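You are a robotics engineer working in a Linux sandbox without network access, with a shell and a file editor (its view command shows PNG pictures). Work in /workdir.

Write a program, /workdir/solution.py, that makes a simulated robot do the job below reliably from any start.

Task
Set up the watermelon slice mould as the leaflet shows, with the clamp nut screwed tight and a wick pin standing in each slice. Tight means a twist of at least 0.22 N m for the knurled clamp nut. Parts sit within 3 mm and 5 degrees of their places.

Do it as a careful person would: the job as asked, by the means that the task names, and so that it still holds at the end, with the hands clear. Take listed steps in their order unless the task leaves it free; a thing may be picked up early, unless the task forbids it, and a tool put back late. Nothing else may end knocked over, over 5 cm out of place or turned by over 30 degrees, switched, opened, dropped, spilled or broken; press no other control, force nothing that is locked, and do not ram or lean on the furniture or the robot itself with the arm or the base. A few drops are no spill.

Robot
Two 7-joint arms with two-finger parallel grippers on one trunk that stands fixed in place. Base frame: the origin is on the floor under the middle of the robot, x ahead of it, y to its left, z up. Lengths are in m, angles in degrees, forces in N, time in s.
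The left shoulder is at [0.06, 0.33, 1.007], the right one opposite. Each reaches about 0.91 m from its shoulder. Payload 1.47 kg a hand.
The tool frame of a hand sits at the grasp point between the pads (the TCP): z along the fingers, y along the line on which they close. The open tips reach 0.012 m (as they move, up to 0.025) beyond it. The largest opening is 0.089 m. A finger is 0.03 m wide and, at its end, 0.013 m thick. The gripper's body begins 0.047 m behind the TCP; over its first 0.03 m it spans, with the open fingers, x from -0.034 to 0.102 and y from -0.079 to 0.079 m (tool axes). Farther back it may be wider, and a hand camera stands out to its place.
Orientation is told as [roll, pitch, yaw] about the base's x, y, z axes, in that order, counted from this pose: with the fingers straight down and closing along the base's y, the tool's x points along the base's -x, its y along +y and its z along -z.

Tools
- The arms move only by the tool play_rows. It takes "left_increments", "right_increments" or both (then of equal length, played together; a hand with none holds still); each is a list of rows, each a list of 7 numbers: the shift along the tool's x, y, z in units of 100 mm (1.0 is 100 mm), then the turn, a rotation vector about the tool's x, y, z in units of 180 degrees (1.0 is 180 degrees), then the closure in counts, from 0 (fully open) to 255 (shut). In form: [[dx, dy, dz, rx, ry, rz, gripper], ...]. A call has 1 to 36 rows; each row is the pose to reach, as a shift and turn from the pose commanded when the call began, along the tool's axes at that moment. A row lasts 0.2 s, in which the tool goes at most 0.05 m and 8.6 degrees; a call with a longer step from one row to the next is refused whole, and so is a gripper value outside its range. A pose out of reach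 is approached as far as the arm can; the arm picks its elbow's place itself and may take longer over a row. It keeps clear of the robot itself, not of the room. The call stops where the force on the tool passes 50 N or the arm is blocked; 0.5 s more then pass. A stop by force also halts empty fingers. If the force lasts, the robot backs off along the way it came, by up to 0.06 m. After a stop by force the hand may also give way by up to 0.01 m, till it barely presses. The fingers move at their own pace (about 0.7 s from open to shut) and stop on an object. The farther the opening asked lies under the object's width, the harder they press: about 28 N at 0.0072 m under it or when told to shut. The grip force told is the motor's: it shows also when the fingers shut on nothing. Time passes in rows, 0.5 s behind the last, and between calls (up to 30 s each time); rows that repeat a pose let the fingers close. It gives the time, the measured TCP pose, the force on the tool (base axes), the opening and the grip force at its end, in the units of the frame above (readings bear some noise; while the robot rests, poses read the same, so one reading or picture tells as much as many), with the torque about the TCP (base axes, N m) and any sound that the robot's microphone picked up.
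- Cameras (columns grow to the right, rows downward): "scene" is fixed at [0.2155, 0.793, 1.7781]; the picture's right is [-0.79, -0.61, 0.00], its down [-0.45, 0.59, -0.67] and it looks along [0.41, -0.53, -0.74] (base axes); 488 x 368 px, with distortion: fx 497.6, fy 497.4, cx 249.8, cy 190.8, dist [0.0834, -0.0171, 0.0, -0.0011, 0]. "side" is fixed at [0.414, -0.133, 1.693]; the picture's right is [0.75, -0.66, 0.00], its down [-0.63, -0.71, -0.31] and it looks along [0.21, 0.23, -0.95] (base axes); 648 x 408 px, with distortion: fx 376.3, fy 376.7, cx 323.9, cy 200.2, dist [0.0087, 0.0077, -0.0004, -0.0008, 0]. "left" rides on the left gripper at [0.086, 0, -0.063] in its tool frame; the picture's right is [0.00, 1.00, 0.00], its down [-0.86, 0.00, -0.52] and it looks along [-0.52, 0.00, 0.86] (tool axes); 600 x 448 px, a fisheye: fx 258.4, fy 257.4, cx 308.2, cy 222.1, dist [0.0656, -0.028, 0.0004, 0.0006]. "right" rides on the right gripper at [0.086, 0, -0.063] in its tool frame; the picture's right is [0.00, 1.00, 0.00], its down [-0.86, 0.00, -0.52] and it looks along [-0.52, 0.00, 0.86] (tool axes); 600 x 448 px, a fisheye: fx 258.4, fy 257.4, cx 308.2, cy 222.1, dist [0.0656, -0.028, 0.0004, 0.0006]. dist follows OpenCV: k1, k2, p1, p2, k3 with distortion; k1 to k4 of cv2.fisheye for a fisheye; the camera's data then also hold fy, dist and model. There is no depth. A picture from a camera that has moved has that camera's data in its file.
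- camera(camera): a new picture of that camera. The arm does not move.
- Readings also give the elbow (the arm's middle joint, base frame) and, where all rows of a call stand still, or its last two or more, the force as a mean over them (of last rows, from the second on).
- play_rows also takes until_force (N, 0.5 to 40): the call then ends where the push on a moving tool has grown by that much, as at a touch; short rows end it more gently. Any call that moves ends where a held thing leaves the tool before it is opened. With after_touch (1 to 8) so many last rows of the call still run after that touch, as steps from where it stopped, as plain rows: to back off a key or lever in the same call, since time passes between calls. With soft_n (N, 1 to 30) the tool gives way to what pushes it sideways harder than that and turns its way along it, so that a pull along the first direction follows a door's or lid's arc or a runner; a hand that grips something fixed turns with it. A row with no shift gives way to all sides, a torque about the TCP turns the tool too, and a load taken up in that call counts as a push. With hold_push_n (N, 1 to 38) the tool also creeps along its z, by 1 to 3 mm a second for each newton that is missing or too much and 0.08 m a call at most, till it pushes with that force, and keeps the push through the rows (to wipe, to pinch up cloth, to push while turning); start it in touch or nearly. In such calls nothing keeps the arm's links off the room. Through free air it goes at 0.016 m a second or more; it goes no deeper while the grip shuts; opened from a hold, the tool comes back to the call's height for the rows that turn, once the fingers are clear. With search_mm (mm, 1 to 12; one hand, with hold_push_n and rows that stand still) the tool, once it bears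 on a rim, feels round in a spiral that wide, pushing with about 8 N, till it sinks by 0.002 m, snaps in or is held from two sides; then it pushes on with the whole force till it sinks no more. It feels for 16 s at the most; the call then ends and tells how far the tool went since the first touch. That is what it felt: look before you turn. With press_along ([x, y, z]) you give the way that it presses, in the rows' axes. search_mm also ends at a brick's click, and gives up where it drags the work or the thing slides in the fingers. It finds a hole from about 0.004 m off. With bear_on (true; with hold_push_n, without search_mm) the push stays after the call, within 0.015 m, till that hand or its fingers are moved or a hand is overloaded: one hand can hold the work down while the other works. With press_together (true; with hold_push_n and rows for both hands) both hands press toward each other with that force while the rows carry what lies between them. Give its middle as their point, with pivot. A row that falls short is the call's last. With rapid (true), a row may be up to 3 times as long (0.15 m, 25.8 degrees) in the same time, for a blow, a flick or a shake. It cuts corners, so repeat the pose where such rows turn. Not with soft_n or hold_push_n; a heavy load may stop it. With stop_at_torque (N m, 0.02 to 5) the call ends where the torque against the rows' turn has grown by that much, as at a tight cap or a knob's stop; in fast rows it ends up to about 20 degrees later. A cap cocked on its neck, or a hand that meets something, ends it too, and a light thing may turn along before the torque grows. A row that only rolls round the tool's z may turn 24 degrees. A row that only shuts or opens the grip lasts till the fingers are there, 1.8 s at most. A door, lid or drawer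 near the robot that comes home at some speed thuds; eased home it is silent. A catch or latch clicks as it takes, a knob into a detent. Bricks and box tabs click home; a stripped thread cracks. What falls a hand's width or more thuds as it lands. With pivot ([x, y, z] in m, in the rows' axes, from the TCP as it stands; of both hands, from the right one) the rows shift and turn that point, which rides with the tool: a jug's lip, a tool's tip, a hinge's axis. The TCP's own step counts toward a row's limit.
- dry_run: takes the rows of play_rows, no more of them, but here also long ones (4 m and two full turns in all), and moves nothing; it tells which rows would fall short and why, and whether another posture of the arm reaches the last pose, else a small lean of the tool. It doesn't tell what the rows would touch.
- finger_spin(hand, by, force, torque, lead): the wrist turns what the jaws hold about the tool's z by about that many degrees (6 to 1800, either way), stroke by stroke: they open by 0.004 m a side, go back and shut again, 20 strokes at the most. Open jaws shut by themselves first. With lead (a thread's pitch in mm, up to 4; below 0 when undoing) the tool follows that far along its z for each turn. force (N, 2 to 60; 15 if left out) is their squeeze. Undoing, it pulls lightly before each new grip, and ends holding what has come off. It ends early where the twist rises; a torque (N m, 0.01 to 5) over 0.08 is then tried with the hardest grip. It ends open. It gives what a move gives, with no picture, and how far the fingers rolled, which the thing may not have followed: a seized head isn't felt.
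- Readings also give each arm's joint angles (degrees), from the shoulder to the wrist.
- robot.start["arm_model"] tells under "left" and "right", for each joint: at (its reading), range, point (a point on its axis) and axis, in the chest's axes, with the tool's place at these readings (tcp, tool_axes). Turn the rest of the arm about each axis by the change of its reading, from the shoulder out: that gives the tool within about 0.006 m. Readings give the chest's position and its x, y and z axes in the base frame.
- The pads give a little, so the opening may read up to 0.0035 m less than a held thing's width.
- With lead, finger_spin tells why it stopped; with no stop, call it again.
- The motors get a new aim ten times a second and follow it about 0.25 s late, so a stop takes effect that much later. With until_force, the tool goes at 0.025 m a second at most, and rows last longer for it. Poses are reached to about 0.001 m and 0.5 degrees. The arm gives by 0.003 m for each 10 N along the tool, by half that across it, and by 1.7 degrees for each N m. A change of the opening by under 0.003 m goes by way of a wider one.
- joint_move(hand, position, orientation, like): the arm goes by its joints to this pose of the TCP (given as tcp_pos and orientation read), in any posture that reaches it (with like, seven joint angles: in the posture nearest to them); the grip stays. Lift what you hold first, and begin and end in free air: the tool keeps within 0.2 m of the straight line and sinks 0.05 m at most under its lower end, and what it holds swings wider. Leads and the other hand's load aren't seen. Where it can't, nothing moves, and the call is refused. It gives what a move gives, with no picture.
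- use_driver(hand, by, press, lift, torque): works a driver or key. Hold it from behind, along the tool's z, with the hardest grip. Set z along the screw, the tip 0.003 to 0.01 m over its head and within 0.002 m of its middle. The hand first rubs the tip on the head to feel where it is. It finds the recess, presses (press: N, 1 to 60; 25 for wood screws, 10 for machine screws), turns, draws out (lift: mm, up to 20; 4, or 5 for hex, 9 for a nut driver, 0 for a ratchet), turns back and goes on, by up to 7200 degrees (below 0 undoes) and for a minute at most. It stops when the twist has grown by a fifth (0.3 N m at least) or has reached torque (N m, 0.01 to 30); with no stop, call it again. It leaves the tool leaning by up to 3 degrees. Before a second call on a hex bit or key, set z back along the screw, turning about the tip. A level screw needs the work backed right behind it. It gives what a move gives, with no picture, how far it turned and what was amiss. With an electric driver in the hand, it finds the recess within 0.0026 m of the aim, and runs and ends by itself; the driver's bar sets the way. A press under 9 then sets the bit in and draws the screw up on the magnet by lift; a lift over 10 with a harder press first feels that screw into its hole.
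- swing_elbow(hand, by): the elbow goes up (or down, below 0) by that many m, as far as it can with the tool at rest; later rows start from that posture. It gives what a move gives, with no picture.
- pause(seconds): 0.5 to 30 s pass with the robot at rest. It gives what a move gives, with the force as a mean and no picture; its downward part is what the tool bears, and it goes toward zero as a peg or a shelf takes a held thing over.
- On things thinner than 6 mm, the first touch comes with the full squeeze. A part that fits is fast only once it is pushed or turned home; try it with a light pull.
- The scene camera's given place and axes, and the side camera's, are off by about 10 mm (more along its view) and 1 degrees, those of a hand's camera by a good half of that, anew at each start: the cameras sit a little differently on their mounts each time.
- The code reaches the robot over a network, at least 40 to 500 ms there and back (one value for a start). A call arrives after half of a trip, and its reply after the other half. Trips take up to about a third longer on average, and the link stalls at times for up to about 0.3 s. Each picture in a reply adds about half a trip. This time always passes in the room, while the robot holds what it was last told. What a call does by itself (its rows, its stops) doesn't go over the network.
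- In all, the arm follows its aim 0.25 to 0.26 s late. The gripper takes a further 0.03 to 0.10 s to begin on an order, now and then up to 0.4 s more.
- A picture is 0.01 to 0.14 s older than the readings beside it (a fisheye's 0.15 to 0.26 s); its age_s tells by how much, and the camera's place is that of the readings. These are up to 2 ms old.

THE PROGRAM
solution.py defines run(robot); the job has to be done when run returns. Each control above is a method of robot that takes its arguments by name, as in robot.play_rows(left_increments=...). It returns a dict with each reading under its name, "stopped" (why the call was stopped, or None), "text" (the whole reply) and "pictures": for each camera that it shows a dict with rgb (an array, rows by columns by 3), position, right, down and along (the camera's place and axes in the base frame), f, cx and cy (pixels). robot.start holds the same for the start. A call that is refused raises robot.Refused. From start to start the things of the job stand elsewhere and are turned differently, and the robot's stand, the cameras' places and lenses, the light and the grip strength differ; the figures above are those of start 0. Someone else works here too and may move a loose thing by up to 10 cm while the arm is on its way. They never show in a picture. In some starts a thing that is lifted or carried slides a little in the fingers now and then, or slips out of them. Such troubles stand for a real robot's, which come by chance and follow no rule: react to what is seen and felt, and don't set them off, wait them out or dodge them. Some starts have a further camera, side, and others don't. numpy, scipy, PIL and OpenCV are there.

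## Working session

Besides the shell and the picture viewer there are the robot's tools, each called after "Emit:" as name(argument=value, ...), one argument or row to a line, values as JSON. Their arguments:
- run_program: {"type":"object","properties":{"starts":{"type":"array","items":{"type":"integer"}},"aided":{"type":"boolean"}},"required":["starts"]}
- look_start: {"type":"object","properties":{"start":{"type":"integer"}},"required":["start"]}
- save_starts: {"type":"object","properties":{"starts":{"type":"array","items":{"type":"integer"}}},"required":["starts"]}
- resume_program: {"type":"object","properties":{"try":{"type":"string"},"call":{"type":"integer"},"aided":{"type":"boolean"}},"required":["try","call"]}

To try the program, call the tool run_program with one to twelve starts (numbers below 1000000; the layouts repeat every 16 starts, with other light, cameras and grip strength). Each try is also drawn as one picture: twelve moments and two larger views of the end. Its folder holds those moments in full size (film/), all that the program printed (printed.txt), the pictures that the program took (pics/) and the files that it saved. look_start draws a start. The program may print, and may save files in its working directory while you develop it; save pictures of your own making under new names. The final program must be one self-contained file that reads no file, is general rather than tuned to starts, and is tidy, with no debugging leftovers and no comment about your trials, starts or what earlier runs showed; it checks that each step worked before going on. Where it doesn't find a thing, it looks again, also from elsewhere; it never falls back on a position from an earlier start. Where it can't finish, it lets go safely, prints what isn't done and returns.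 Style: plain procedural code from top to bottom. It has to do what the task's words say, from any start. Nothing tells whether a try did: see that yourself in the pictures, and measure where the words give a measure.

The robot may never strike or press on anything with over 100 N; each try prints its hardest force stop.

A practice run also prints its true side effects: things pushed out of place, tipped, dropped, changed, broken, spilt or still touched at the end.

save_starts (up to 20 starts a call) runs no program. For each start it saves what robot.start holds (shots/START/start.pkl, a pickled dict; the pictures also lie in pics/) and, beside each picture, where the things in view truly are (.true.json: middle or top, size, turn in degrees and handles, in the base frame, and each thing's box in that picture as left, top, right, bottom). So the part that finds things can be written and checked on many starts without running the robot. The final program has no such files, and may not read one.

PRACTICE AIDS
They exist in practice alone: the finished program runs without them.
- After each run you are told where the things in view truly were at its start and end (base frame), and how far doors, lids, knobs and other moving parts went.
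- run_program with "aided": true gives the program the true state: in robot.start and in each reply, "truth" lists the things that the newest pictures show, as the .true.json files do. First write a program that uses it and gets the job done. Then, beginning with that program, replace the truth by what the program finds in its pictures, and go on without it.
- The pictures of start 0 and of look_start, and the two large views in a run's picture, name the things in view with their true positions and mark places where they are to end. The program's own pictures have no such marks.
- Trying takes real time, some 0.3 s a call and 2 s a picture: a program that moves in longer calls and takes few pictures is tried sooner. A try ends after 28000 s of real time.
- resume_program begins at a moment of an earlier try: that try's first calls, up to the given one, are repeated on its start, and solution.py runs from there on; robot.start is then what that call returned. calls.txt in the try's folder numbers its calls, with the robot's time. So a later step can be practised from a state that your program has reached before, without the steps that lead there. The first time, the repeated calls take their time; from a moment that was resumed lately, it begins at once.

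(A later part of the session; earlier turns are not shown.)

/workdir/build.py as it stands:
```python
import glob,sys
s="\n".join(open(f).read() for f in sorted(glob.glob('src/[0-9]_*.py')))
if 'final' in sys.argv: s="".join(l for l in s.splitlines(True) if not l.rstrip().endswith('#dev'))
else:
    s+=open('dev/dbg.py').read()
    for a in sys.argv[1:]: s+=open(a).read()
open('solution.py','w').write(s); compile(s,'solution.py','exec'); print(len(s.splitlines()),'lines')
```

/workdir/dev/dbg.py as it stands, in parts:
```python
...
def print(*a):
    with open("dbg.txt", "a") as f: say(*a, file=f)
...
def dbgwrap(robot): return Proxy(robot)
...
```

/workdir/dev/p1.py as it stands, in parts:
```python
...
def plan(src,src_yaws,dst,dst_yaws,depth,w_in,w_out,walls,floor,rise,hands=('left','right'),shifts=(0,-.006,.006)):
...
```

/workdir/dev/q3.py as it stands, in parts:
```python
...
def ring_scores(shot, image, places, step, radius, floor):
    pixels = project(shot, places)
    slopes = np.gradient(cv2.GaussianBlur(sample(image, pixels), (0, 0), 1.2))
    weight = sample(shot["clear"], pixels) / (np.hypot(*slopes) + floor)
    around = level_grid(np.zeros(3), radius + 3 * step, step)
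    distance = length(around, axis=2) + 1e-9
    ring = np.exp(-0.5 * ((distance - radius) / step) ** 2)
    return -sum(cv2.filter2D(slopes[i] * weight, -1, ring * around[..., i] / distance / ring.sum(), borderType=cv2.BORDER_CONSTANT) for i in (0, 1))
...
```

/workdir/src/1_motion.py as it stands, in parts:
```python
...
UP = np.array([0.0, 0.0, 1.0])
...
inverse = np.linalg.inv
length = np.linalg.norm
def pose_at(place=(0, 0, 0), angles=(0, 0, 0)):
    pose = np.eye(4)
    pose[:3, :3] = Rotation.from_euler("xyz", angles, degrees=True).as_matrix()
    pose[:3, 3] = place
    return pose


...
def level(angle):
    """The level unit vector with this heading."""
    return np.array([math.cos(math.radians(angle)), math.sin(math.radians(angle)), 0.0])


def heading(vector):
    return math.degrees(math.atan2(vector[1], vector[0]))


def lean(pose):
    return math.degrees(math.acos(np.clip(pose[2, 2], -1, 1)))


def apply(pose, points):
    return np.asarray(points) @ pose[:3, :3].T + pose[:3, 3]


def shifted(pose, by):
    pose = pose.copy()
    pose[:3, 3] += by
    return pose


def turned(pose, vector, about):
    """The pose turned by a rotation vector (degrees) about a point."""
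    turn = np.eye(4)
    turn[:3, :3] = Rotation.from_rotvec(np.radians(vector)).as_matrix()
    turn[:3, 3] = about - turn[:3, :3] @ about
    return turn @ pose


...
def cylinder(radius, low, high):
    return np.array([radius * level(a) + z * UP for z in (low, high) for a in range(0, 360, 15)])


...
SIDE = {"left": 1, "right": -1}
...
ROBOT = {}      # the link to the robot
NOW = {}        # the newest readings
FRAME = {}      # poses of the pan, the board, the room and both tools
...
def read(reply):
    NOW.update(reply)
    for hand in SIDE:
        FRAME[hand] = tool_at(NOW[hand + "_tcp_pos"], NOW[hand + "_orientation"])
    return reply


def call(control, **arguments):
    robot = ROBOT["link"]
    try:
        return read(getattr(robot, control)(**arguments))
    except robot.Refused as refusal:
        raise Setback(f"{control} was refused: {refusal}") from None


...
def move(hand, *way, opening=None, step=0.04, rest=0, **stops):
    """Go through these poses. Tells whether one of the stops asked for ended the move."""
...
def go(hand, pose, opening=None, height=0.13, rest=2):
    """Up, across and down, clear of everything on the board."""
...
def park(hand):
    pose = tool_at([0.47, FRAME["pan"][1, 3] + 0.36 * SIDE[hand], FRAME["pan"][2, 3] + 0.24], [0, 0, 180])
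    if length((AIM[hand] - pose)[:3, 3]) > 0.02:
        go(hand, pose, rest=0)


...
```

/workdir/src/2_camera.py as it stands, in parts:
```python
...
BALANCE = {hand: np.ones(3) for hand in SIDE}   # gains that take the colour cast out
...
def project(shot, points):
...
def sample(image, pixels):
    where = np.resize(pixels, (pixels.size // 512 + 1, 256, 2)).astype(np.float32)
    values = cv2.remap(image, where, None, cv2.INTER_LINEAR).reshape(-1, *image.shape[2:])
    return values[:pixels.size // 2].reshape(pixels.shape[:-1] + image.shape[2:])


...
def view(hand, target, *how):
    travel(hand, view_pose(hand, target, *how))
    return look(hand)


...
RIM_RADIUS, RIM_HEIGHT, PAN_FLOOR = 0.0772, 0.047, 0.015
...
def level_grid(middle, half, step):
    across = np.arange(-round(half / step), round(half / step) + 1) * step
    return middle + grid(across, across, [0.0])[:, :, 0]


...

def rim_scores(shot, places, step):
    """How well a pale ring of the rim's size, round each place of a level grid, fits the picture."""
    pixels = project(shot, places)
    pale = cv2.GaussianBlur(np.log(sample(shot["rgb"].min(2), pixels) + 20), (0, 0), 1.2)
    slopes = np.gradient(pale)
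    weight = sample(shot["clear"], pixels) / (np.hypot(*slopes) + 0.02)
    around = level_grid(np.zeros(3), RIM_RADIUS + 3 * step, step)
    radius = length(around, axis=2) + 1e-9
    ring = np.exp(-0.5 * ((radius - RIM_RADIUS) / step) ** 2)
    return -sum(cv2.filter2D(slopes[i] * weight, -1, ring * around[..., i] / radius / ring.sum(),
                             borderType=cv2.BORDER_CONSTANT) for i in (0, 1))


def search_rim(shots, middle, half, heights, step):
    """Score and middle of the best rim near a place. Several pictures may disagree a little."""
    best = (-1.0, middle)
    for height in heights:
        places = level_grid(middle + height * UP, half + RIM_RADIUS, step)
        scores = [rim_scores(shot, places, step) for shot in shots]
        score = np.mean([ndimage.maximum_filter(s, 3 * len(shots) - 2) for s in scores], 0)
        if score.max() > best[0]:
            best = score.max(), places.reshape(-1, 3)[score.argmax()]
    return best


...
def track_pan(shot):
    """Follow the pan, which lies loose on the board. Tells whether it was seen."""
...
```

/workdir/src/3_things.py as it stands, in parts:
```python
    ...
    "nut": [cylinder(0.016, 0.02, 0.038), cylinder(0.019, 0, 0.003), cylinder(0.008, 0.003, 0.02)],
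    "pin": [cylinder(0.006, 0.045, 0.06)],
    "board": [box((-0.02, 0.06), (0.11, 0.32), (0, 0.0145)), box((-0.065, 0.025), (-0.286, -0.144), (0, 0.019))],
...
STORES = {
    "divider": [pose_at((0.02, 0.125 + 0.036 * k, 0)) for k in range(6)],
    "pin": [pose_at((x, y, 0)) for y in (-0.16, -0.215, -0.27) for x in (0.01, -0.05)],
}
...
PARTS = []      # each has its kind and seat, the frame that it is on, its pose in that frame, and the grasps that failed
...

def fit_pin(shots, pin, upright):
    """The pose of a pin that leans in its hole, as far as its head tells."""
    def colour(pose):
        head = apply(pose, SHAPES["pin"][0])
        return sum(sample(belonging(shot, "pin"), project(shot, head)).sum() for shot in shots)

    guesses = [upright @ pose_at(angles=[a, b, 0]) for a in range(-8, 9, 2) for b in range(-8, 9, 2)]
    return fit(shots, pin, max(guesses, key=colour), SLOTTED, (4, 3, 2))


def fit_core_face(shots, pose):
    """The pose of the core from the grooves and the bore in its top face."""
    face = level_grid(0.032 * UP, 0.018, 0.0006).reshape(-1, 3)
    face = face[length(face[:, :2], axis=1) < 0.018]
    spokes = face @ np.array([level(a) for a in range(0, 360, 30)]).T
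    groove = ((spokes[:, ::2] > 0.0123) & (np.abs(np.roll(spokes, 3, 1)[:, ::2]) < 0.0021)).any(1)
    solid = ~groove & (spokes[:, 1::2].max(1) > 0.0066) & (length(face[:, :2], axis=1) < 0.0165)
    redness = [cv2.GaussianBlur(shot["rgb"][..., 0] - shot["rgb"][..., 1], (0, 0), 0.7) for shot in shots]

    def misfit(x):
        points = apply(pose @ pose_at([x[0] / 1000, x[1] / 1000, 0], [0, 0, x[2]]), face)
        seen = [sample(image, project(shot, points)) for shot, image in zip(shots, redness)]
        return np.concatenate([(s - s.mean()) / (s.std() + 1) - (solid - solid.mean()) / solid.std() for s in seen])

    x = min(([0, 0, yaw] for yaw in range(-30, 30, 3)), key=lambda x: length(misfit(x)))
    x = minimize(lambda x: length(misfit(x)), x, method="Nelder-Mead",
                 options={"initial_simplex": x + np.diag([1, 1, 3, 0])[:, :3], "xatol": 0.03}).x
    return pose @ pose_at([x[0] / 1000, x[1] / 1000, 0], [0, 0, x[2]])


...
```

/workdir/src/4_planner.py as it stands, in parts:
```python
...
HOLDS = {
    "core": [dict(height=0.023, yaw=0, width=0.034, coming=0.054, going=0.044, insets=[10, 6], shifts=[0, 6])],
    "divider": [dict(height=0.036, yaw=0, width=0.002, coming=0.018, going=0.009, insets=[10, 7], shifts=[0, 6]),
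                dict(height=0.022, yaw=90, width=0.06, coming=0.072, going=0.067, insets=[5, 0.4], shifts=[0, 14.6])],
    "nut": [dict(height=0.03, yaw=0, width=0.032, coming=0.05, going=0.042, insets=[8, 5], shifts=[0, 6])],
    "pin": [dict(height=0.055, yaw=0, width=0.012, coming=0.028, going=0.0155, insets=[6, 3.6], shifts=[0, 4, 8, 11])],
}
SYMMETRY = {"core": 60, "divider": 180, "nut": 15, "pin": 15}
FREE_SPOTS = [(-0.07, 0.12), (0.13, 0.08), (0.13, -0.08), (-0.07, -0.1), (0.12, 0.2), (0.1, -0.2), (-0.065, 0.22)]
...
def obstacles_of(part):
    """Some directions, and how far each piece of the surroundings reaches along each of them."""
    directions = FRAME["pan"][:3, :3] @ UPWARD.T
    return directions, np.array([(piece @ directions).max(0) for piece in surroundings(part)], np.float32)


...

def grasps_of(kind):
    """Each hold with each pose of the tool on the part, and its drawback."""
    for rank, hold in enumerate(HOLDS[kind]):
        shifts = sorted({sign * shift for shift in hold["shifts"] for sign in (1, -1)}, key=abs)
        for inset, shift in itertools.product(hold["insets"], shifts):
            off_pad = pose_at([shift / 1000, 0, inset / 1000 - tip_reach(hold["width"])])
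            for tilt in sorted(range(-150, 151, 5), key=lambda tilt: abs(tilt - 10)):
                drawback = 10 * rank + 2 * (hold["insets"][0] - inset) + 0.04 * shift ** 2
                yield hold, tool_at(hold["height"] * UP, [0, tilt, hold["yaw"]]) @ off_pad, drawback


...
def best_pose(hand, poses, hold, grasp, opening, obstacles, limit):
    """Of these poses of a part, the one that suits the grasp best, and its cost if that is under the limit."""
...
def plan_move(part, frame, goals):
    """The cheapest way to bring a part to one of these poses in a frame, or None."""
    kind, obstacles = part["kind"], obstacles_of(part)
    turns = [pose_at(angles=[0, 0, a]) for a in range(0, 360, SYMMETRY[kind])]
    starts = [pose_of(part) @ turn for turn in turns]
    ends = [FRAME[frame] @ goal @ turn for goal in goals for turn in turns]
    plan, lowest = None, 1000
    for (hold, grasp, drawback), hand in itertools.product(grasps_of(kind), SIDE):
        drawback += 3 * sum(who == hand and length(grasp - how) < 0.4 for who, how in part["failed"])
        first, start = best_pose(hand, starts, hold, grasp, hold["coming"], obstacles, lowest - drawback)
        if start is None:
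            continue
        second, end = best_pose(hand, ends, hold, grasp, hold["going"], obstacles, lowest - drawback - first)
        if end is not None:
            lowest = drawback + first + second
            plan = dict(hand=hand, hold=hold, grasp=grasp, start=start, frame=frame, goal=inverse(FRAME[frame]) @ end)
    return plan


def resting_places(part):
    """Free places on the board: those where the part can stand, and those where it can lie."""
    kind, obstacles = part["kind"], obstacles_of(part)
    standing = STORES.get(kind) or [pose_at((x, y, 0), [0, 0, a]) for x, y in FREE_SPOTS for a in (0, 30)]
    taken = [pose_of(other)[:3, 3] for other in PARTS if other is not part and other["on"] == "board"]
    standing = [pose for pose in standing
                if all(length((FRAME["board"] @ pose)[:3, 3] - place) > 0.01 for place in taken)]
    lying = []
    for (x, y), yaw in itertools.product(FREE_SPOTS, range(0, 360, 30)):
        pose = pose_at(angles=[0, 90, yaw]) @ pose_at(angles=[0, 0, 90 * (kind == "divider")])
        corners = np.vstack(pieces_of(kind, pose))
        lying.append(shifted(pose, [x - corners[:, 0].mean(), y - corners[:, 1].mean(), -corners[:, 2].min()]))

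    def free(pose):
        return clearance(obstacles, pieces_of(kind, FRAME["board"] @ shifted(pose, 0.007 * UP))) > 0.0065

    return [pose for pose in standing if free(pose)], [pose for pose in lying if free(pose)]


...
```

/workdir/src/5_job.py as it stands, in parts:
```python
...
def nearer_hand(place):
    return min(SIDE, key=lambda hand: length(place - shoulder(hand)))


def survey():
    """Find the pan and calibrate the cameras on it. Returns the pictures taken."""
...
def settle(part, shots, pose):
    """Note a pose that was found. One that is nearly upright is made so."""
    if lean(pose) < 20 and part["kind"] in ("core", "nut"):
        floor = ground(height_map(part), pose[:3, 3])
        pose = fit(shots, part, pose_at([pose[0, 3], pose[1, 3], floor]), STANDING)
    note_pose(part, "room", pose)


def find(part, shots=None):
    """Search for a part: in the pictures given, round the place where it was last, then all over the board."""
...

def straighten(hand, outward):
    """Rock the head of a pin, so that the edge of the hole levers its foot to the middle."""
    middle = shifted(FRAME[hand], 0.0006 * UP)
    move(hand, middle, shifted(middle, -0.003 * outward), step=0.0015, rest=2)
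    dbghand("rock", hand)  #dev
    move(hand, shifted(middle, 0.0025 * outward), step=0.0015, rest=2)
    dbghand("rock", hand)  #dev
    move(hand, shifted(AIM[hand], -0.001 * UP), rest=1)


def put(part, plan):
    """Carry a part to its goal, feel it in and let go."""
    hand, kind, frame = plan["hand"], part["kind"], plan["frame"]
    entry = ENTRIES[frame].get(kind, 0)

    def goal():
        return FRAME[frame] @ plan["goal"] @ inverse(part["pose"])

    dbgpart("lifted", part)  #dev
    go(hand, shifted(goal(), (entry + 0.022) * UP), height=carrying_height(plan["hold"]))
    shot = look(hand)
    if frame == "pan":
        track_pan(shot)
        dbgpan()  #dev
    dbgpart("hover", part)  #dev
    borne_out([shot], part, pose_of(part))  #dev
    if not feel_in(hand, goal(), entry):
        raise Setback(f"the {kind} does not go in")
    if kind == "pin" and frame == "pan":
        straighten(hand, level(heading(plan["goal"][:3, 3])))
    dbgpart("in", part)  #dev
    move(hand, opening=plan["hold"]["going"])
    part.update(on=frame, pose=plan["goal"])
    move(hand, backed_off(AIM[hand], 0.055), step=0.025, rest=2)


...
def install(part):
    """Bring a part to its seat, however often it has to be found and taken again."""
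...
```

```bash
cd /workdir && python3 - <<'E'
import re
def sub(f,a,b,c=1):
    s=open(f).read(); assert s.count(a)>=1,(f,a); open(f,'w').write(s.replace(a,b) if c==0 else s.replace(a,b,c))
f='src/2_camera.py'
s=open(f).read()
i=s.index('def rim_scores'); j=s.index('def search_rim')
s=s[:i]+'''def ring_scores(shot, image, places, step, radius, faint):
    """How well a bright disc of this radius, round each place of a level grid, fits an image."""
    pixels = project(shot, places)
    slopes = np.gradient(cv2.GaussianBlur(sample(image, pixels), (0, 0), 1.2))
    weight = sample(shot["clear"], pixels) / (np.hypot(*slopes) + faint)
    around = level_grid(np.zeros(3), radius + 3 * step, step)
    distance = length(around, axis=2) + 1e-9
    ring = np.exp(-0.5 * ((distance - radius) / step) ** 2)
    return -sum(cv2.filter2D(slopes[i] * weight, -1, ring * around[..., i] / distance / ring.sum(),
                             borderType=cv2.BORDER_CONSTANT) for i in (0, 1))


'''+s[j:]
s=s.replace('scores = [rim_scores(shot, places, step) for shot in shots]','scores = [ring_scores(shot, np.log(shot["rgb"].min(2) + 20), places, step, RIM_RADIUS, 0.02) for shot in shots]')
open(f,'w').write(s)
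f='src/3_things.py'
s=open(f).read()
i=s.index('def fit_pin'); j=s.index('def fit_core_face')
s=s[:i]+'''def fit_pin(shot, upright):
    """The pose of a pin that leans in its hole, from the bright top of its head; None if that is not seen."""
    r, g, b = np.moveaxis(shot["rgb"] * BALANCE[shot["hand"]], 2, 0)
    places = level_grid(apply(upright, 0.06 * UP), 0.017, 0.0002)
    scores = ring_scores(shot, np.float32(np.minimum(r, g) - 0.7 * b), places, 0.0002, 0.006, 15)
    top = places.reshape(-1, 3)[scores.argmax()]
    if scores.max() < 0.17:
        return None
    return turned(upright, np.degrees(np.cross(UP, top - upright[:3, 3]) / 0.06), upright[:3, 3])


'''+s[j:]
s=s.replace('"pin": [cylinder(0.006, 0.045, 0.06)],','"pin": [cylinder(0.006, 0.049, 0.06)],')
open(f,'w').write(s)
f='src/4_planner.py'
sub(f,'''SYMMETRY = {''','''FINGERTIP = dict(height=0.06, yaw=0, width=0, insets=[0], shifts=[0, 5])     # shut fingers on top of a pin
SYMMETRY = {''')
sub(f,'''def grasps_of(kind):
    """Each hold with each pose of the tool on the part, and its drawback."""
    for rank, hold in enumerate(HOLDS[kind]):''','''def grasps_of(holds):
    """Each hold with each pose of the tool on the part, and its drawback."""
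    for rank, hold in enumerate(holds):''')
sub(f,'grasps_of(kind), SIDE','grasps_of(HOLDS[kind]), SIDE')
sub(f,'''def resting_places''','''def plan_touch(pin, top, hand):
    """The pose in which the shut fingers of a hand rest on the top of a pin."""
    obstacles = obstacles_of(pin)
    poses = [pose_at(top - 0.06 * UP, [0, 0, a]) for a in range(0, 360, 15)]
    tool, lowest = None, 1000
    for hold, grasp, drawback in grasps_of([FINGERTIP]):
        grasp = shifted(grasp, 0.006 * abs(grasp[0, 2] / grasp[2, 2]) * UP)
        cost, pose = best_pose(hand, poses, hold, grasp, 0, obstacles, lowest - drawback)
        if pose is not None:
            tool, lowest = pose @ grasp, cost + drawback
    return tool


def resting_places''')
f='src/5_job.py'
s=open(f).read()
i=s.index('def straighten'); j=s.index('def put(')
s=s[:i]+s[j:]
s=s.replace('''    if kind == "pin" and frame == "pan":
        straighten(hand, level(heading(plan["goal"][:3, 3])))
''','')
s=s.replace('''    if lean(pose) < 20 and part["kind"] in ("core", "nut"):
''','''    if part["kind"] in ("core", "nut") and (lean(pose) < 20 or part["kind"] == "core" and lean(pose) > 160):
''')
open(f,'w').write(s)
E
cat > dev/x2.py <<'E'

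def pinline(tag):
    T=DEV["truth"]; row=['.']*6
    for x in T:
        if 'pin' in x['name'].split():
            d=apply(inverse(FRAME["pan"]),np.array(x['centre']))
            if np.hypot(*d[:2])<0.06:
                k=int(np.argmin([length(d[:2]-p[:2,3]) for p in SEATS["pin"]])); row[k]=str(x['tilt'])
    print("PINS %-10s t%.0f"%(tag,NOW["time"])," ".join(row))
def run0(robot):
    robot = dbgwrap(robot)
    ROBOT["link"], FRAME["room"] = robot, np.eye(4)
    read(robot.start)
    PARTS[:] = [dict(kind=kind, seat=seat, failed=[], on="board" if kind in STORES else None,
                     pose=STORES[kind][i] if kind in STORES else np.eye(4))
                for kind in SEATS for i, seat in enumerate(SEATS[kind])]
    shots = survey()
    for part in PARTS:
        if part["on"] is None: find(part, shots)
    pins=[p for p in PARTS if p["kind"]=="pin"]
    for p in pins: install(p); pinline("put")
    hand=nearer_hand(FRAME["pan"][:3,3])
    def measure():
        shot=view(hand,apply(FRAME["pan"],0.065*UP),12,0,0.15); track_pan(shot)
        P=[fit_pin(shot,FRAME["pan"]@p["seat"]) for p in pins]
        tops=[apply(q,0.06*UP) for q in P]; offs=[t-apply(FRAME["pan"]@p["seat"],0.06*UP) for t,p in zip(tops,pins)]
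        pinline("look"); print("PINS off"," ".join("%+.1f,%+.1f"%tuple(o[:2]*1000) for o in offs))
        return tops,offs
    for rnd in range(3):
        tops,offs=measure()
        for k,(p,top,off) in enumerate(zip(pins,tops,offs)):
            if length(off)<0.003: continue
            off[2]=0; stroke=-off*(1+0.0018/length(off))
            tool=plan_touch(p,top,hand)
            go(hand,shifted(tool,0.008*UP),0,height=0.125,rest=1)
            low=shifted(tool,-0.0022*UP)
            poses=[shifted(tool,z*UP) for z in (0.005,0.003,0.0015,0,-0.0011)]+[low]*2+[shifted(low,stroke*s) for s in np.linspace(0,1,7)[1:]]+[shifted(low,stroke)]*2+[shifted(tool,stroke+z*UP) for z in (-0.001,0.0005,0.003,0.008)]
            move(hand,*poses)
            pinline("nudge%d"%k)
    measure()
    for k in range(3): call("pause",seconds=30); pinline("wait")
    measure()
    for h in SIDE: park(h)
E
python3 build.py dev/x2.py
```

```text
1322 lines
```

Emit:
run_program(
  starts=[300,301,303,304],
  aided=true,
)

```text
start 300: the program ran to its end; ended at 498 s after 189 calls; force stops 0; side effects: none; picture: runs/020_start300/film.png
truly, at the start (base frame, m): grooved mould core middle [0.778, -0.062, 0.755], turned -126.0 degrees; mould divider middle [0.655, 0.385, 0.763], turned 0.0 degrees; mould divider middle [0.655, 0.349, 0.763], turned 0.0 degrees; mould divider middle [0.655, 0.313, 0.763], turned 0.0 degrees; mould divider middle [0.655, 0.277, 0.763], turned 0.0 degrees; mould divider middle [0.655, 0.241, 0.763], turned 0.0 degrees; mould divider middle [0.655, 0.205, 0.763], turned 0.0 degrees; wick pin middle [0.584, -0.081, 0.769], turned 0.0 degrees; wick pin middle [0.586, -0.136, 0.769], turned 0.0 degrees; wick pin middle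 [0.585, -0.189, 0.769], turned 0.0 degrees; wick pin middle [0.645, -0.079, 0.769], turned 0.0 degrees; wick pin middle [0.645, -0.134, 0.769], turned 0.0 degrees; wick pin middle [0.644, -0.19, 0.769], turned 0.0 degrees; knurled clamp nut middle [0.535, -0.186, 0.758], turned 25.0 degrees; slice mould pan middle [0.635, 0.08, 0.768], turned -90.0 degrees; mould board middle [0.685, 0.08, 0.743], turned -90.0 degrees
truly, at the end (base frame, m): grooved mould core middle [0.778, -0.062, 0.755], turned -126.0 degrees; mould divider middle [0.655, 0.385, 0.763], turned 0.0 degrees; mould divider middle [0.655, 0.349, 0.763], turned 0.0 degrees; mould divider middle [0.655, 0.313, 0.763], turned 0.0 degrees; mould divider middle [0.655, 0.277, 0.763], turned 0.0 degrees; mould divider middle [0.655, 0.241, 0.763], turned 0.0 degrees; mould divider middle [0.655, 0.205, 0.763], turned 0.0 degrees; wick pin middle [0.608, 0.122, 0.774], turned 45.0 degrees; wick pin middle [0.587, 0.083, 0.774], turned 45.0 degrees; wick pin middle [0.608, 0.036, 0.774], turned 46.0 degrees; wick pin middle [0.66, 0.123, 0.774], turned 45.0 degrees; wick pin middle [0.681, 0.081, 0.774], turned 15.0 degrees; wick pin middle [0.66, 0.038, 0.774], turned -31.0 degrees; knurled clamp nut middle [0.535, -0.186, 0.758], turned 25.0 degrees

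start 301: the program ran to its end; ended at 408 s after 164 calls; force stops 0; side effects: none; picture: runs/020_start301/film.png
truly, at the start (base frame, m): grooved mould core middle [0.578, 0.256, 0.755], turned 106.0 degrees; mould divider middle [0.655, 0.435, 0.763], turned 0.0 degrees; mould divider middle [0.655, 0.399, 0.763], turned 0.0 degrees; mould divider middle [0.655, 0.363, 0.763], turned 0.0 degrees; mould divider middle [0.655, 0.327, 0.763], turned 0.0 degrees; mould divider middle [0.655, 0.291, 0.763], turned 0.0 degrees; mould divider middle [0.655, 0.255, 0.763], turned 0.0 degrees; wick pin middle [0.584, -0.031, 0.769], turned 0.0 degrees; wick pin middle [0.586, -0.086, 0.769], turned 0.0 degrees; wick pin middle [0.585, -0.139, 0.769], turned 0.0 degrees; wick pin middle [0.645, -0.029, 0.769], turned 0.0 degrees; wick pin middle [0.645, -0.084, 0.769], turned 0.0 degrees; wick pin middle [0.644, -0.14, 0.769], turned 0.0 degrees; knurled clamp nut middle [0.784, -0.084, 0.758], turned -10.0 degrees; slice mould pan middle [0.635, 0.13, 0.768], turned -90.0 degrees; mould board middle [0.685, 0.13, 0.743], turned -90.0 degrees
truly, at the end (base frame, m): grooved mould core middle [0.578, 0.256, 0.755], turned 106.0 degrees; mould divider middle [0.655, 0.435, 0.763], turned 0.0 degrees; mould divider middle [0.655, 0.399, 0.763], turned 0.0 degrees; mould divider middle [0.655, 0.363, 0.763], turned 0.0 degrees; mould divider middle [0.655, 0.327, 0.763], turned 0.0 degrees; mould divider middle [0.655, 0.291, 0.763], turned 0.0 degrees; mould divider middle [0.655, 0.255, 0.763], turned 0.0 degrees; wick pin middle [0.609, 0.171, 0.774], turned -30.0 degrees; wick pin middle [0.586, 0.131, 0.774], turned 45.0 degrees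; wick pin middle [0.61, 0.088, 0.774], turned 45.0 degrees; wick pin middle [0.659, 0.173, 0.774], turned 71.0 degrees; wick pin middle [0.684, 0.13, 0.774], turned 15.0 degrees; wick pin middle [0.657, 0.088, 0.774], turned 31.0 degrees; knurled clamp nut middle [0.784, -0.084, 0.758], turned -10.0 degrees

start 303: the program ran to its end; ended at 437 s after 173 calls; force stops 0; side effects: none; picture: runs/020_start303/film.png
truly, at the start (base frame, m): grooved mould core middle [0.807, -0.064, 0.755], turned -60.0 degrees; mould divider middle [0.705, 0.435, 0.763], turned 0.0 degrees; mould divider middle [0.705, 0.399, 0.763], turned 0.0 degrees; mould divider middle [0.705, 0.363, 0.763], turned 0.0 degrees; mould divider middle [0.705, 0.327, 0.763], turned 0.0 degrees; mould divider middle [0.705, 0.291, 0.763], turned 0.0 degrees; mould divider middle [0.705, 0.255, 0.763], turned 0.0 degrees; wick pin middle [0.634, -0.031, 0.769], turned 0.0 degrees; wick pin middle [0.636, -0.086, 0.769], turned 0.0 degrees; wick pin middle [0.635, -0.139, 0.769], turned 0.0 degrees; wick pin middle [0.695, -0.029, 0.769], turned 0.0 degrees; wick pin middle [0.695, -0.084, 0.769], turned 0.0 degrees; wick pin middle [0.694, -0.14, 0.769], turned 0.0 degrees; knurled clamp nut middle [0.686, -0.192, 0.758], turned -117.0 degrees
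truly, at the end (base frame, m): grooved mould core middle [0.807, -0.064, 0.755], turned -60.0 degrees; mould divider middle [0.705, 0.435, 0.763], turned 0.0 degrees; mould divider middle [0.705, 0.399, 0.763], turned 0.0 degrees; mould divider middle [0.705, 0.363, 0.763], turned 0.0 degrees; mould divider middle [0.705, 0.327, 0.763], turned 0.0 degrees; mould divider middle [0.705, 0.291, 0.763], turned 0.0 degrees; mould divider middle [0.705, 0.255, 0.763], turned 0.0 degrees; wick pin middle [0.66, 0.173, 0.774], turned -31.0 degrees; wick pin middle [0.635, 0.13, 0.774], turned 30.0 degrees; wick pin middle [0.659, 0.091, 0.774], turned 45.0 degrees; wick pin middle [0.706, 0.17, 0.774], turned 46.0 degrees; wick pin middle [0.732, 0.129, 0.774], turned 15.0 degrees; wick pin middle [0.708, 0.089, 0.774], turned 14.0 degrees; knurled clamp nut middle [0.686, -0.192, 0.758], turned -117.0 degrees

start 304: the program ran to its end; ended at 266 s after 110 calls; force stops 0; side effects: panel door leaf is still touched; pressed on panel door leaf with the arm or base; picture: runs/020_start304/film.png
truly, at the start (base frame, m): grooved mould core middle [0.609, 0.356, 0.755], turned 53.0 degrees; mould divider middle [0.705, 0.385, 0.763], turned 0.0 degrees; mould divider middle [0.705, 0.349, 0.763], turned 0.0 degrees; mould divider middle [0.705, 0.313, 0.763], turned 0.0 degrees; mould divider middle [0.705, 0.277, 0.763], turned 0.0 degrees; mould divider middle [0.705, 0.241, 0.763], turned 0.0 degrees; mould divider middle [0.705, 0.205, 0.763], turned 0.0 degrees; wick pin middle [0.634, -0.081, 0.769], turned 0.0 degrees; wick pin middle [0.636, -0.136, 0.769], turned 0.0 degrees; wick pin middle [0.635, -0.189, 0.769], turned 0.0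 degrees; wick pin middle [0.695, -0.079, 0.769], turned 0.0 degrees; wick pin middle [0.695, -0.134, 0.769], turned 0.0 degrees; wick pin middle [0.694, -0.19, 0.769], turned 0.0 degrees; knurled clamp nut middle [0.842, -0.103, 0.758], turned 138.0 degrees; slice mould pan middle [0.685, 0.08, 0.768], turned -90.0 degrees; mould board middle [0.735, 0.08, 0.743], turned -90.0 degrees
truly, at the end (base frame, m): grooved mould core middle [0.609, 0.356, 0.755], turned 53.0 degrees; mould divider middle [0.705, 0.385, 0.763], turned 0.0 degrees; mould divider middle [0.705, 0.349, 0.763], turned 0.0 degrees; mould divider middle [0.705, 0.313, 0.763], turned 0.0 degrees; mould divider middle [0.705, 0.277, 0.763], turned 0.0 degrees; mould divider middle [0.705, 0.241, 0.763], turned 0.0 degrees; mould divider middle [0.705, 0.205, 0.763], turned 0.0 degrees; wick pin middle [0.634, -0.081, 0.769], turned 0.0 degrees; wick pin middle [0.636, -0.136, 0.769], turned 0.0 degrees; wick pin middle [0.635, -0.189, 0.769], turned 0.0 degrees; wick pin middle [0.697, -0.031, 0.745], turned 17.0 degrees; wick pin middle [0.695, -0.134, 0.769], turned 0.0 degrees; wick pin middle [0.694, -0.19, 0.769], turned 0.0 degrees; knurled clamp nut middle [0.842, -0.103, 0.758], turned 138.0 degrees; slice mould pan middle [0.685, 0.08, 0.768], turned -90.0 degrees; mould board middle [0.735, 0.08, 0.743], turned -90.0 degrees
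```

```bash
cd /workdir && for k in 300 301 303; do echo == $k; grep -E "^PINS|!!|Trying|CRASH" runs/020_start$k/dbg.txt | cut -c1-160; done; echo; grep -v "^  \[pic" runs/020_start304/dbg.txt | cut -c1-260 | tail -50
```

```text
== 300
PINS put        t116 8 . . . . .
!! blocked
!! blocked
PINS put        t152 8 8 . . . .
PINS put        t177 8 8 3 . . .
PINS put        t207 8 8 4 4 . .
!! blocked
!! blocked
PINS put        t244 8 8 6 8 4 .
PINS put        t270 8 8 6 8 5 3
PINS look       t278 8 8 6 8 5 3
PINS off -6.8,-1.2 -1.6,-7.0 +5.6,+0.2 +6.8,+3.0 -2.6,+2.8 +2.8,+2.4
PINS nudge0     t285 3 8 6 8 5 4
PINS nudge1     t292 4 8 6 8 6 4
PINS nudge2     t300 5 8 2 8 6 8
PINS nudge3     t307 8 8 3 4 6 8
PINS nudge4     t314 8 8 3 5 6 8
PINS nudge5     t322 8 8 3 7 6 8
PINS look       t324 8 8 3 7 6 8
PINS off +1.6,+6.4 -6.8,-0.4 -2.6,-0.2 -5.2,+2.6 -4.2,+2.4 +6.4,+3.8
PINS nudge0     t331 7 8 3 7 6 8
PINS nudge1     t338 7 5 3 7 6 8
PINS nudge3     t345 7 8 4 7 6 8
PINS nudge4     t352 7 8 4 7 6 8
PINS nudge5     t359 7 8 4 7 6 3
PINS look       t361 7 8 4 7 6 3
PINS off -6.2,+2.2 +1.2,+6.6 -3.4,-0.2 -5.6,+2.2 -4.4,-1.8 -1.8,-2.2
PINS nudge0     t368 2 8 4 7 6 3
PINS nudge1     t375 3 7 5 7 6 4
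PINS nudge2     t382 3 7 6 7 6 4
PINS nudge3     t390 3 8 6 8 6 5
PINS nudge4     t397 4 8 6 8 2 8
PINS look       t399 4 8 6 8 2 8
PINS off +3.0,+1.8 -6.0,+1.0 -4.2,+2.6 +0.4,+7.2 +1.4,-1.6 -5.0,-4.0
PINS wait       t430 4 8 6 8 2 8
PINS wait       t461 4 8 6 8 2 8
PINS wait       t492 4 8 6 8 2 8
PINS look       t494 4 8 6 8 2 8
PINS off +3.0,+1.8 -6.0,+1.0 -4.2,+2.4 +0.4,+7.2 +1.4,-1.6 -5.0,-4.0
== 301
PINS put        t109 6 . . . . .
PINS put        t131 6 6 . . . .
PINS put        t153 6 6 1 . . .
PINS put        t175 6 6 1 3 . .
PINS put        t198 6 6 1 4 3 .
PINS put        t225 6 6 1 5 3 8
PINS look       t231 6 6 1 5 3 8
PINS off -4.8,-1.4 +4.4,+3.6 +1.4,-0.8 +5.8,-0.4 -2.6,-0.6 +5.4,+5.6
PINS nudge0     t238 4 6 1 7 4 8
PINS nudge1     t245 4 2 1 8 4 8
PINS nudge3     t252 5 2 1 3 4 8
PINS nudge5     t258 5 2 1 3 5 7
PINS look       t260 5 2 1 4 5 7
PINS off +0.2,+4.2 -1.8,-0.8 +1.4,-0.8 +0.4,-3.6 -3.8,-0.6 -5.8,+2.4
PINS nudge0     t267 3 2 1 4 5 7
PINS nudge3     t273 3 2 1 2 6 7
PINS nudge4     t280 4 3 1 2 6 7
PINS nudge5     t287 4 3 1 3 6 3
PINS look       t288 4 3 1 3 6 3
PINS off -3.4,-2.2 -2.2,-1.0 +1.6,-1.0 -0.8,+2.0 -2.0,+4.6 +3.8,-0.4
PINS nudge0     t295 3 3 1 3 6 4
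PINS nudge4     t302 3 3 1 3 4 4
PINS nudge5     t308 3 4 1 3 4 2
PINS look       t310 3 4 1 3 4 2
PINS off +0.8,+2.4 -3.0,-1.2 +1.6,-0.8 -1.0,+2.4 -3.8,-1.0 -1.6,-1.2
PINS wait       t341 3 4 1 3 4 2
PINS wait       t372 3 4 1 3 4 2
PINS wait       t402 3 4 1 3 4 2
PINS look       t404 3 4 1 3 4 2
PINS off +0.8,+2.4 -3.0,-1.2 +1.6,-0.8 -0.8,+2.4 -3.6,-1.0 -1.6,-1.2
== 303
PINS put        t109 7 . . . . .
PINS put        t131 7 3 . . . .
PINS put        t154 7 3 6 . . .
PINS put        t176 7 3 6 3 . .
PINS put        t199 7 4 6 4 6 .
PINS put        t226 7 4 6 5 6 7
PINS look       t233 7 4 6 5 6 7
PINS off -5.8,-3.4 -3.6,+0.6 -3.6,+3.2 +5.0,-0.4 -4.2,+2.4 +4.0,+6.2
PINS nudge0     t240 8 5 6 6 6 7
PINS nudge1     t246 8 6 6 6 6 7
PINS nudge2     t255 8 6 6 6 6 7
PINS nudge3     t263 8 6 6 2 6 7
PINS nudge4     t270 8 6 6 2 2 7
PINS nudge5     t276 8 6 6 2 3 7
PINS look       t278 8 6 6 2 3 7
PINS off -3.0,+5.8 -3.4,-4.2 -3.4,+3.8 -1.8,+0.2 +1.6,-2.2 -5.4,-3.0
PINS nudge0     t285 7 6 6 2 3 7
PINS nudge1     t293 7 3 6 2 3 7
PINS nudge2     t300 7 3 6 3 3 7
PINS nudge5     t306 7 3 6 3 3 8
PINS look       t308 7 3 6 3 3 8
PINS off +3.0,+6.0 -1.4,+2.0 -4.6,+0.8 -2.0,+0.6 +2.0,-2.8 -6.4,-1.0
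PINS nudge0     t315 4 3 6 3 4 8
PINS nudge2     t322 4 3 3 3 4 8
PINS nudge4     t330 5 4 3 4 2 8
PINS nudge5     t337 7 4 3 4 2 8
PINS look       t339 7 4 3 4 2 8
PINS off -6.0,-2.8 -2.0,+2.8 -1.8,-2.8 -3.0,+1.0 -2.0,+0.4 -3.2,+5.8
PINS wait       t370 7 4 3 4 2 8
PINS wait       t401 7 4 3 4 2 8
PINS wait       t431 7 4 3 4 2 8
PINS look       t433 7 4 3 4 2 8
PINS off -6.0,-2.8 -2.0,+2.8 -1.8,-2.6 -3.2,+1.0 -1.8,+0.4 -3.2,+6.0

rough [0.679 0.075 0.79 ]
calibrated [0.685  0.0801 0.739 ] [0.685  0.0799 0.7389] 0.05778519076943955
search core [0.6098 0.3538 0.76  ] 0.881818181818182
search nut [ 0.8404 -0.1011  0.7588] 0.8993135011441648
PLAN pin 8 c28 t54 left pan [  0.  20. 150.] [  0.  20. 195.] [ 0. 19.] [ 0.6952 -0.08    0.7391]
  board [0.091  0.6948 0.0117]
  match [43.] [1.]
   update pin true-est [ 0.3  0.4 -0.1] dyaw -0.1 tilt 2 est 1.5
   at c33 t94 err [0.3 0.3 0.3] F [-1.1, 0.8, 0.0] Mz 0.03 w 0.0273
   shut c34 t95 err [0.3 0.3 0.3] F [0.2, -0.6, -0.7] Mz -0.01 w 0.0118
   lifted pin true-est [-0.8  1.   0.3] dyaw 0.0 tilt 1 est 0.2
  ## call 36 heard: thud | stopped in row 10 (left hand): the held thing left the tool; the commanded pose is now the measured one
Trying again: stopped in row 10 (left hand): the held thing left the tool; the commanded pose is now the measured one
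!! TROUBLE c37 t98 [([0.634, -0.081, 0.769], 0.0, 2), ([0.636, -0.136, 0.769], 0.0, 2), ([0.635, -0.189, 0.769], 0.0, 2), ([0.697, -0.031, 0.745], 17.0, 90), ([0.695, -0.134, 0.769], 0.0, 2), ([0.694, -0.19, 0.769], 0.0, 2)]
search pin [0.6809 0.264  0.7757] 0.0
search pin [0.6809 0.272  0.7622] 0.0
search pin [0.685  0.252  0.8027] 0.0
search pin [0.7289 0.236  0.7622] 0.0
search pin [0.6796 0.268  0.7667] 0.0
search pin [0.6875 0.324  0.7801] 0.0
search pin [0.6829 0.232  0.7713] 0.0
  ## call 109 the right forearm leant on something, up to 157 N | hardest press of base, trunk or arm so far: 153 N | stopped in row 2 (right hand): the arm was blocked; the commanded pose is now the measured one
Trying again: stopped in row 2 (right hand): the arm was blocked; the commanded pose is now the measured one
!! TROUBLE c110 t266 [([0.634, -0.081, 0.769], 0.0, 2), ([0.636, -0.136, 0.769], 0.0, 2), ([0.635, -0.189, 0.769], 0.0, 2), ([0.697, -0.031, 0.745], 17.0, 90), ([0.695, -0.134, 0.769], 0.0, 2), ([0.694, -0.19, 0.769], 0.0, 2)]
!! CRASH Traceback (most recent call last):
  File "solution.py", line 1277, in run
    else: run0(robot)
          ~~~~^^^^^^^
  File "solution.py", line 1300, in run0
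    for p in pins: install(p); pinline("put")
                   ~~~~~~~^^^
  File "solution.py", line 1133, in install
    raise Setback(f"a {part['kind']} could not be put in its place")
<run_path>.Setback: a pin could not be put in its place
```

View /workdir/runs/020_start304/film.png

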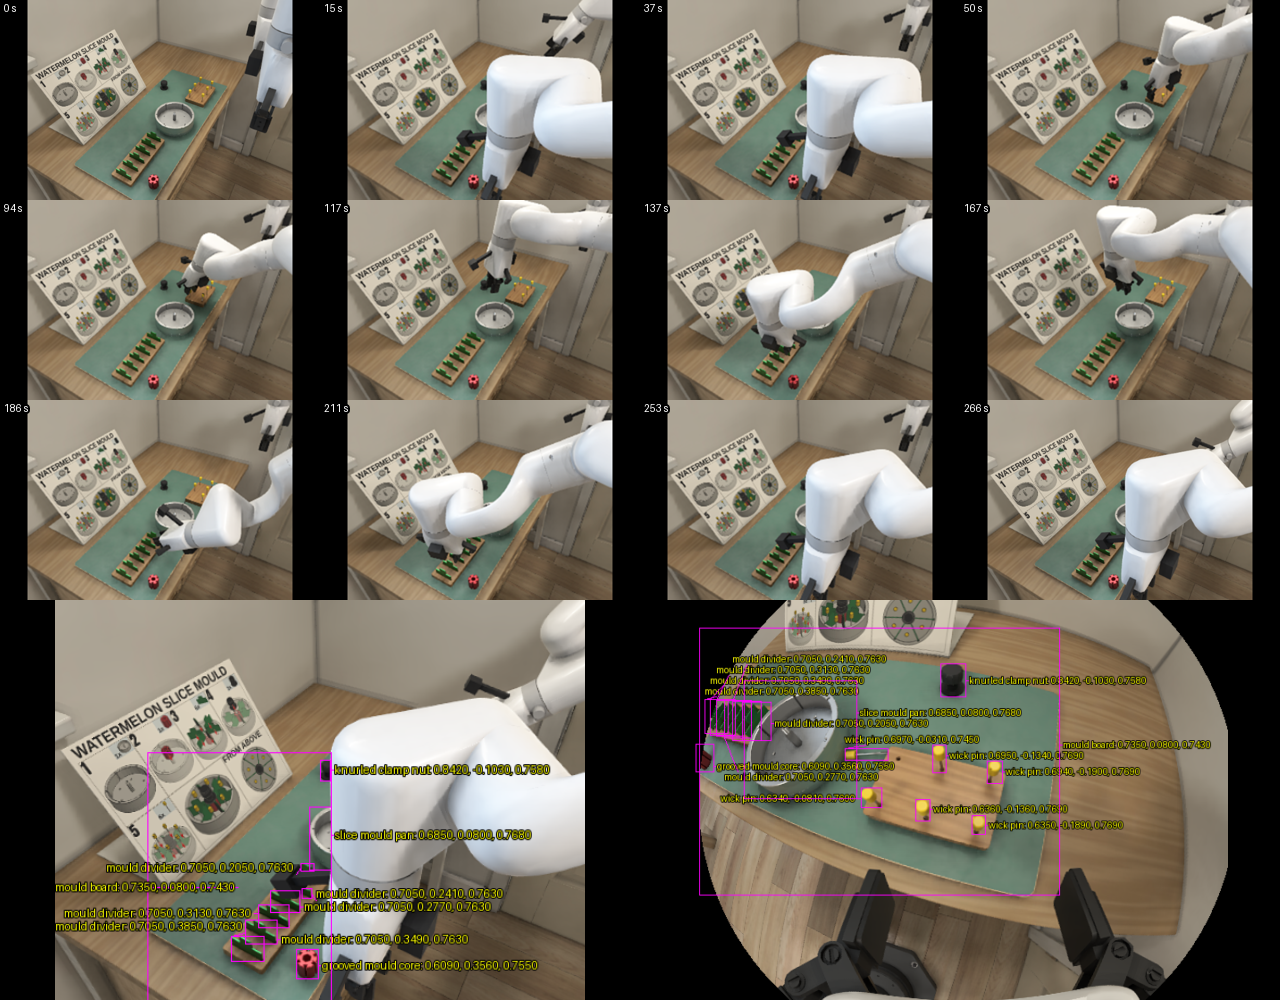

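```bash
cd /workdir && cat > dev/q4.py <<'E'
import pickle,sys,glob,numpy as np
L=pickle.load(open('runs/020_start304/log.pkl','rb')); last=None
for n,(tag,r) in enumerate(L):
    if 'right_elbow' in r:
        s=(r['right_tcp_pos'],r['right_orientation'],r['right_elbow'],r['right_joint angles'])
        if last is None or np.abs(np.array(s[0])-last[0]).max()>0.01: print(n,tag,*[np.round(x,2) if i in(0,2) else np.round(x) for i,x in enumerate(s)])
        last=s
print(L[109][1]['args'])
for f in sorted(glob.glob('runs/01[5-9]*/log.pkl')+glob.glob('runs/020*/log.pkl')):
    L=pickle.load(open(f,'rb')); E=[(r['right_elbow'][1],r['left_elbow'][1],r['right_joint angles'][2],r['left_joint angles'][2]) for t,r in L[4:] if 'right_elbow' in r]
    if E: E=np.array(E); print(f[5:17],'start',L[0][1].get('right_elbow'),'min right y',E[:,0].min(),'max left',E[:,1].max(),'j3',E[:,2].min(),E[:,2].max(),E[:,3].min(),E[:,3].max())
E
python3 dev/q4.py | cut -c1-330
```

```text
0 start [ 0.46 -0.08  1.01] [0. 0. 0.] [ 0.1  -0.31  1.3 ] [  27.   -1.    5.  111.    0.   71. -148.]
2 joint_move [ 0.58 -0.17  0.98] [  -0.   32. -165.] [ 0.09 -0.32  1.3 ] [ 14.  -4.   3. 133.  -3.  19.   5.]
8 play_rows [0.64 0.11 0.88] [ -9.  13. 126.] [ 0.26 -0.16  1.14] [ 41.  53.  -0.  56. -14.  64.  99.]
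10 play_rows [0.59 0.14 0.95] [   0.   12. -147.] [ 0.25 -0.2   1.19] [ 31.  43.  20.  64. -17.  64.  17.]
12 play_rows [0.59 0.02 0.86] [   0.   50. -147.] [ 0.19 -0.18  1.23] [ 56.  32. -31. 126. -30. -29.  36.]
14 play_rows [ 0.69 -0.01  0.89] [   0.    8. -147.] [ 0.31 -0.27  1.16] [  8.  50.  32.  65. -26.  63.   5.]
16 play_rows [0.69 0.03 0.89] [  9.  12. -60.] [ 0.33 -0.28  1.12] [  2.  61.  50.  55. -32.  68. -80.]
18 play_rows [ 0.47 -0.28  0.98] [ -0.  -0. 180.] [ 0.05 -0.28  1.3 ] [-39. -15.  42. 126.  11.  66.  -3.]
105 play_rows [ 0.7  -0.14  0.94] [  0.  12. 119.] [ 0.28 -0.25  1.19] [ 20.  41.   0.  65. -12.  73.  85.]
107 play_rows [ 0.57 -0.21  0.87] [  -0.   50. -166.] [ 0.16 -0.32  1.29] [  -5.    9.   18.  128. -173.    7.  170.]
{'right_increments': [[0.0, 5.551115123125783e-16, 5.551115123125783e-16, 8.711120454040695e-18, -2.5230211135750433e-18, -5.819726706655642e-18, 0.0], [0.0978549313035626, 0.022575785248167834, 0.047622401478090715, 0.022341537859896985, -0.015068377076632658, -0.01966703431313917, 0.0], [0.1957098626071252, 0.04515157049633456
015_start200 start [0.0822, -0.3179, 1.3045] min right y -0.3338 max left 0.3435 j3 -45.8 58.6 -67.1 36.2
015_start201 start [0.0938, -0.4074, 1.2933] min right y -0.3329 max left 0.329 j3 -45.2 58.9 -65.4 40.2
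015_start202 start [0.0438, -0.5085, 1.2461] min right y -0.3897 max left 0.4026 j3 -42.6 55.6 -64.3 17.9
015_start203 start [0.0818, -0.3164, 1.3044] min right y -0.3324 max left 0.3484 j3 -18.0 48.1 -45.1 44.2
015_start204 start [0.0549, -0.4101, 1.2938] min right y -0.3323 max left 0.3756 j3 -51.4 45.9 -54.9 52.2
015_start205 start [0.0623, -0.3227, 1.3064] min right y -0.3342 max left 0.351 j3 -34.2 51.6 -61.7 36.0
015_start206 start [0.0769, -0.3314, 1.3037] min right y -0.335 max left 0.3447 j3 -37.1 54.5 -46.9 42.8
015_start207 start [0.0505, -0.3505, 1.3058] min right y -0.3363 max left 0.4265 j3 -25.6 50.8 -70.7 38.3
015_start208 start [0.0825, -0.3202, 1.3011] min right y -0.383 max left 0.3631 j3 -33.6 53.0 -43.7 56.8
015_start209 start [0.0314, -0.417, 1.2911] min right y -0.3375 max left 0.3426 j3 -54.6 46.2 -62.0 27.2
015_start210 start [0.1063, -0.4783, 1.2621] min right y -0.3854 max left 0.3311 j3 -43.0 60.0 -48.1 19.4
015_start211 start [0.0947, -0.4057, 1.294] min right y -0.3384 max left 0.443 j3 -43.3 58.3 -24.6 86.6
017_start208 start [0.0875, -0.2918, 1.301] min right y -0.2918 max left 0.2261 j3 52.9 52.9 -10.0 -9.6
018_start205 start [0.0623, -0.3227, 1.3064] min right y -0.3285 max left 0.3712 j3 -39.4 54.2 -48.1 50.8
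018_start208 start [0.0825, -0.3202, 1.3011] min right y -0.3181 max left 0.4716 j3 -31.6 49.8 -68.4 34.4
018_start211 start [0.0947, -0.4057, 1.294] min right y -0.3314 max left 0.3424 j3 -30.4 49.4 -48.3 37.5
019_start211 start [0.3081, -0.2351, 1.1443] min right y -0.2413 max left 0.3261 j3 19.8 20.4 4.3 4.4
020_start300 start [0.0764, -0.3371, 1.3026] min right y -0.3698 max left 0.4063 j3 -29.0 48.9 -57.1 64.2
020_start301 start [0.0727, -0.3394, 1.3035] min right y -0.3417 max left 0.3744 j3 -29.5 48.5 -49.1 43.4
020_start303 start [0.0622, -0.3662, 1.2973] min right y -0.3344 max left 0.3695 j3 -19.4 44.6 -46.7 48.9
020_start304 start [0.0977, -0.3059, 1.3033] min right y -0.4294 max left 0.4441 j3 -31.4 74.2 -111.9 79.7
```

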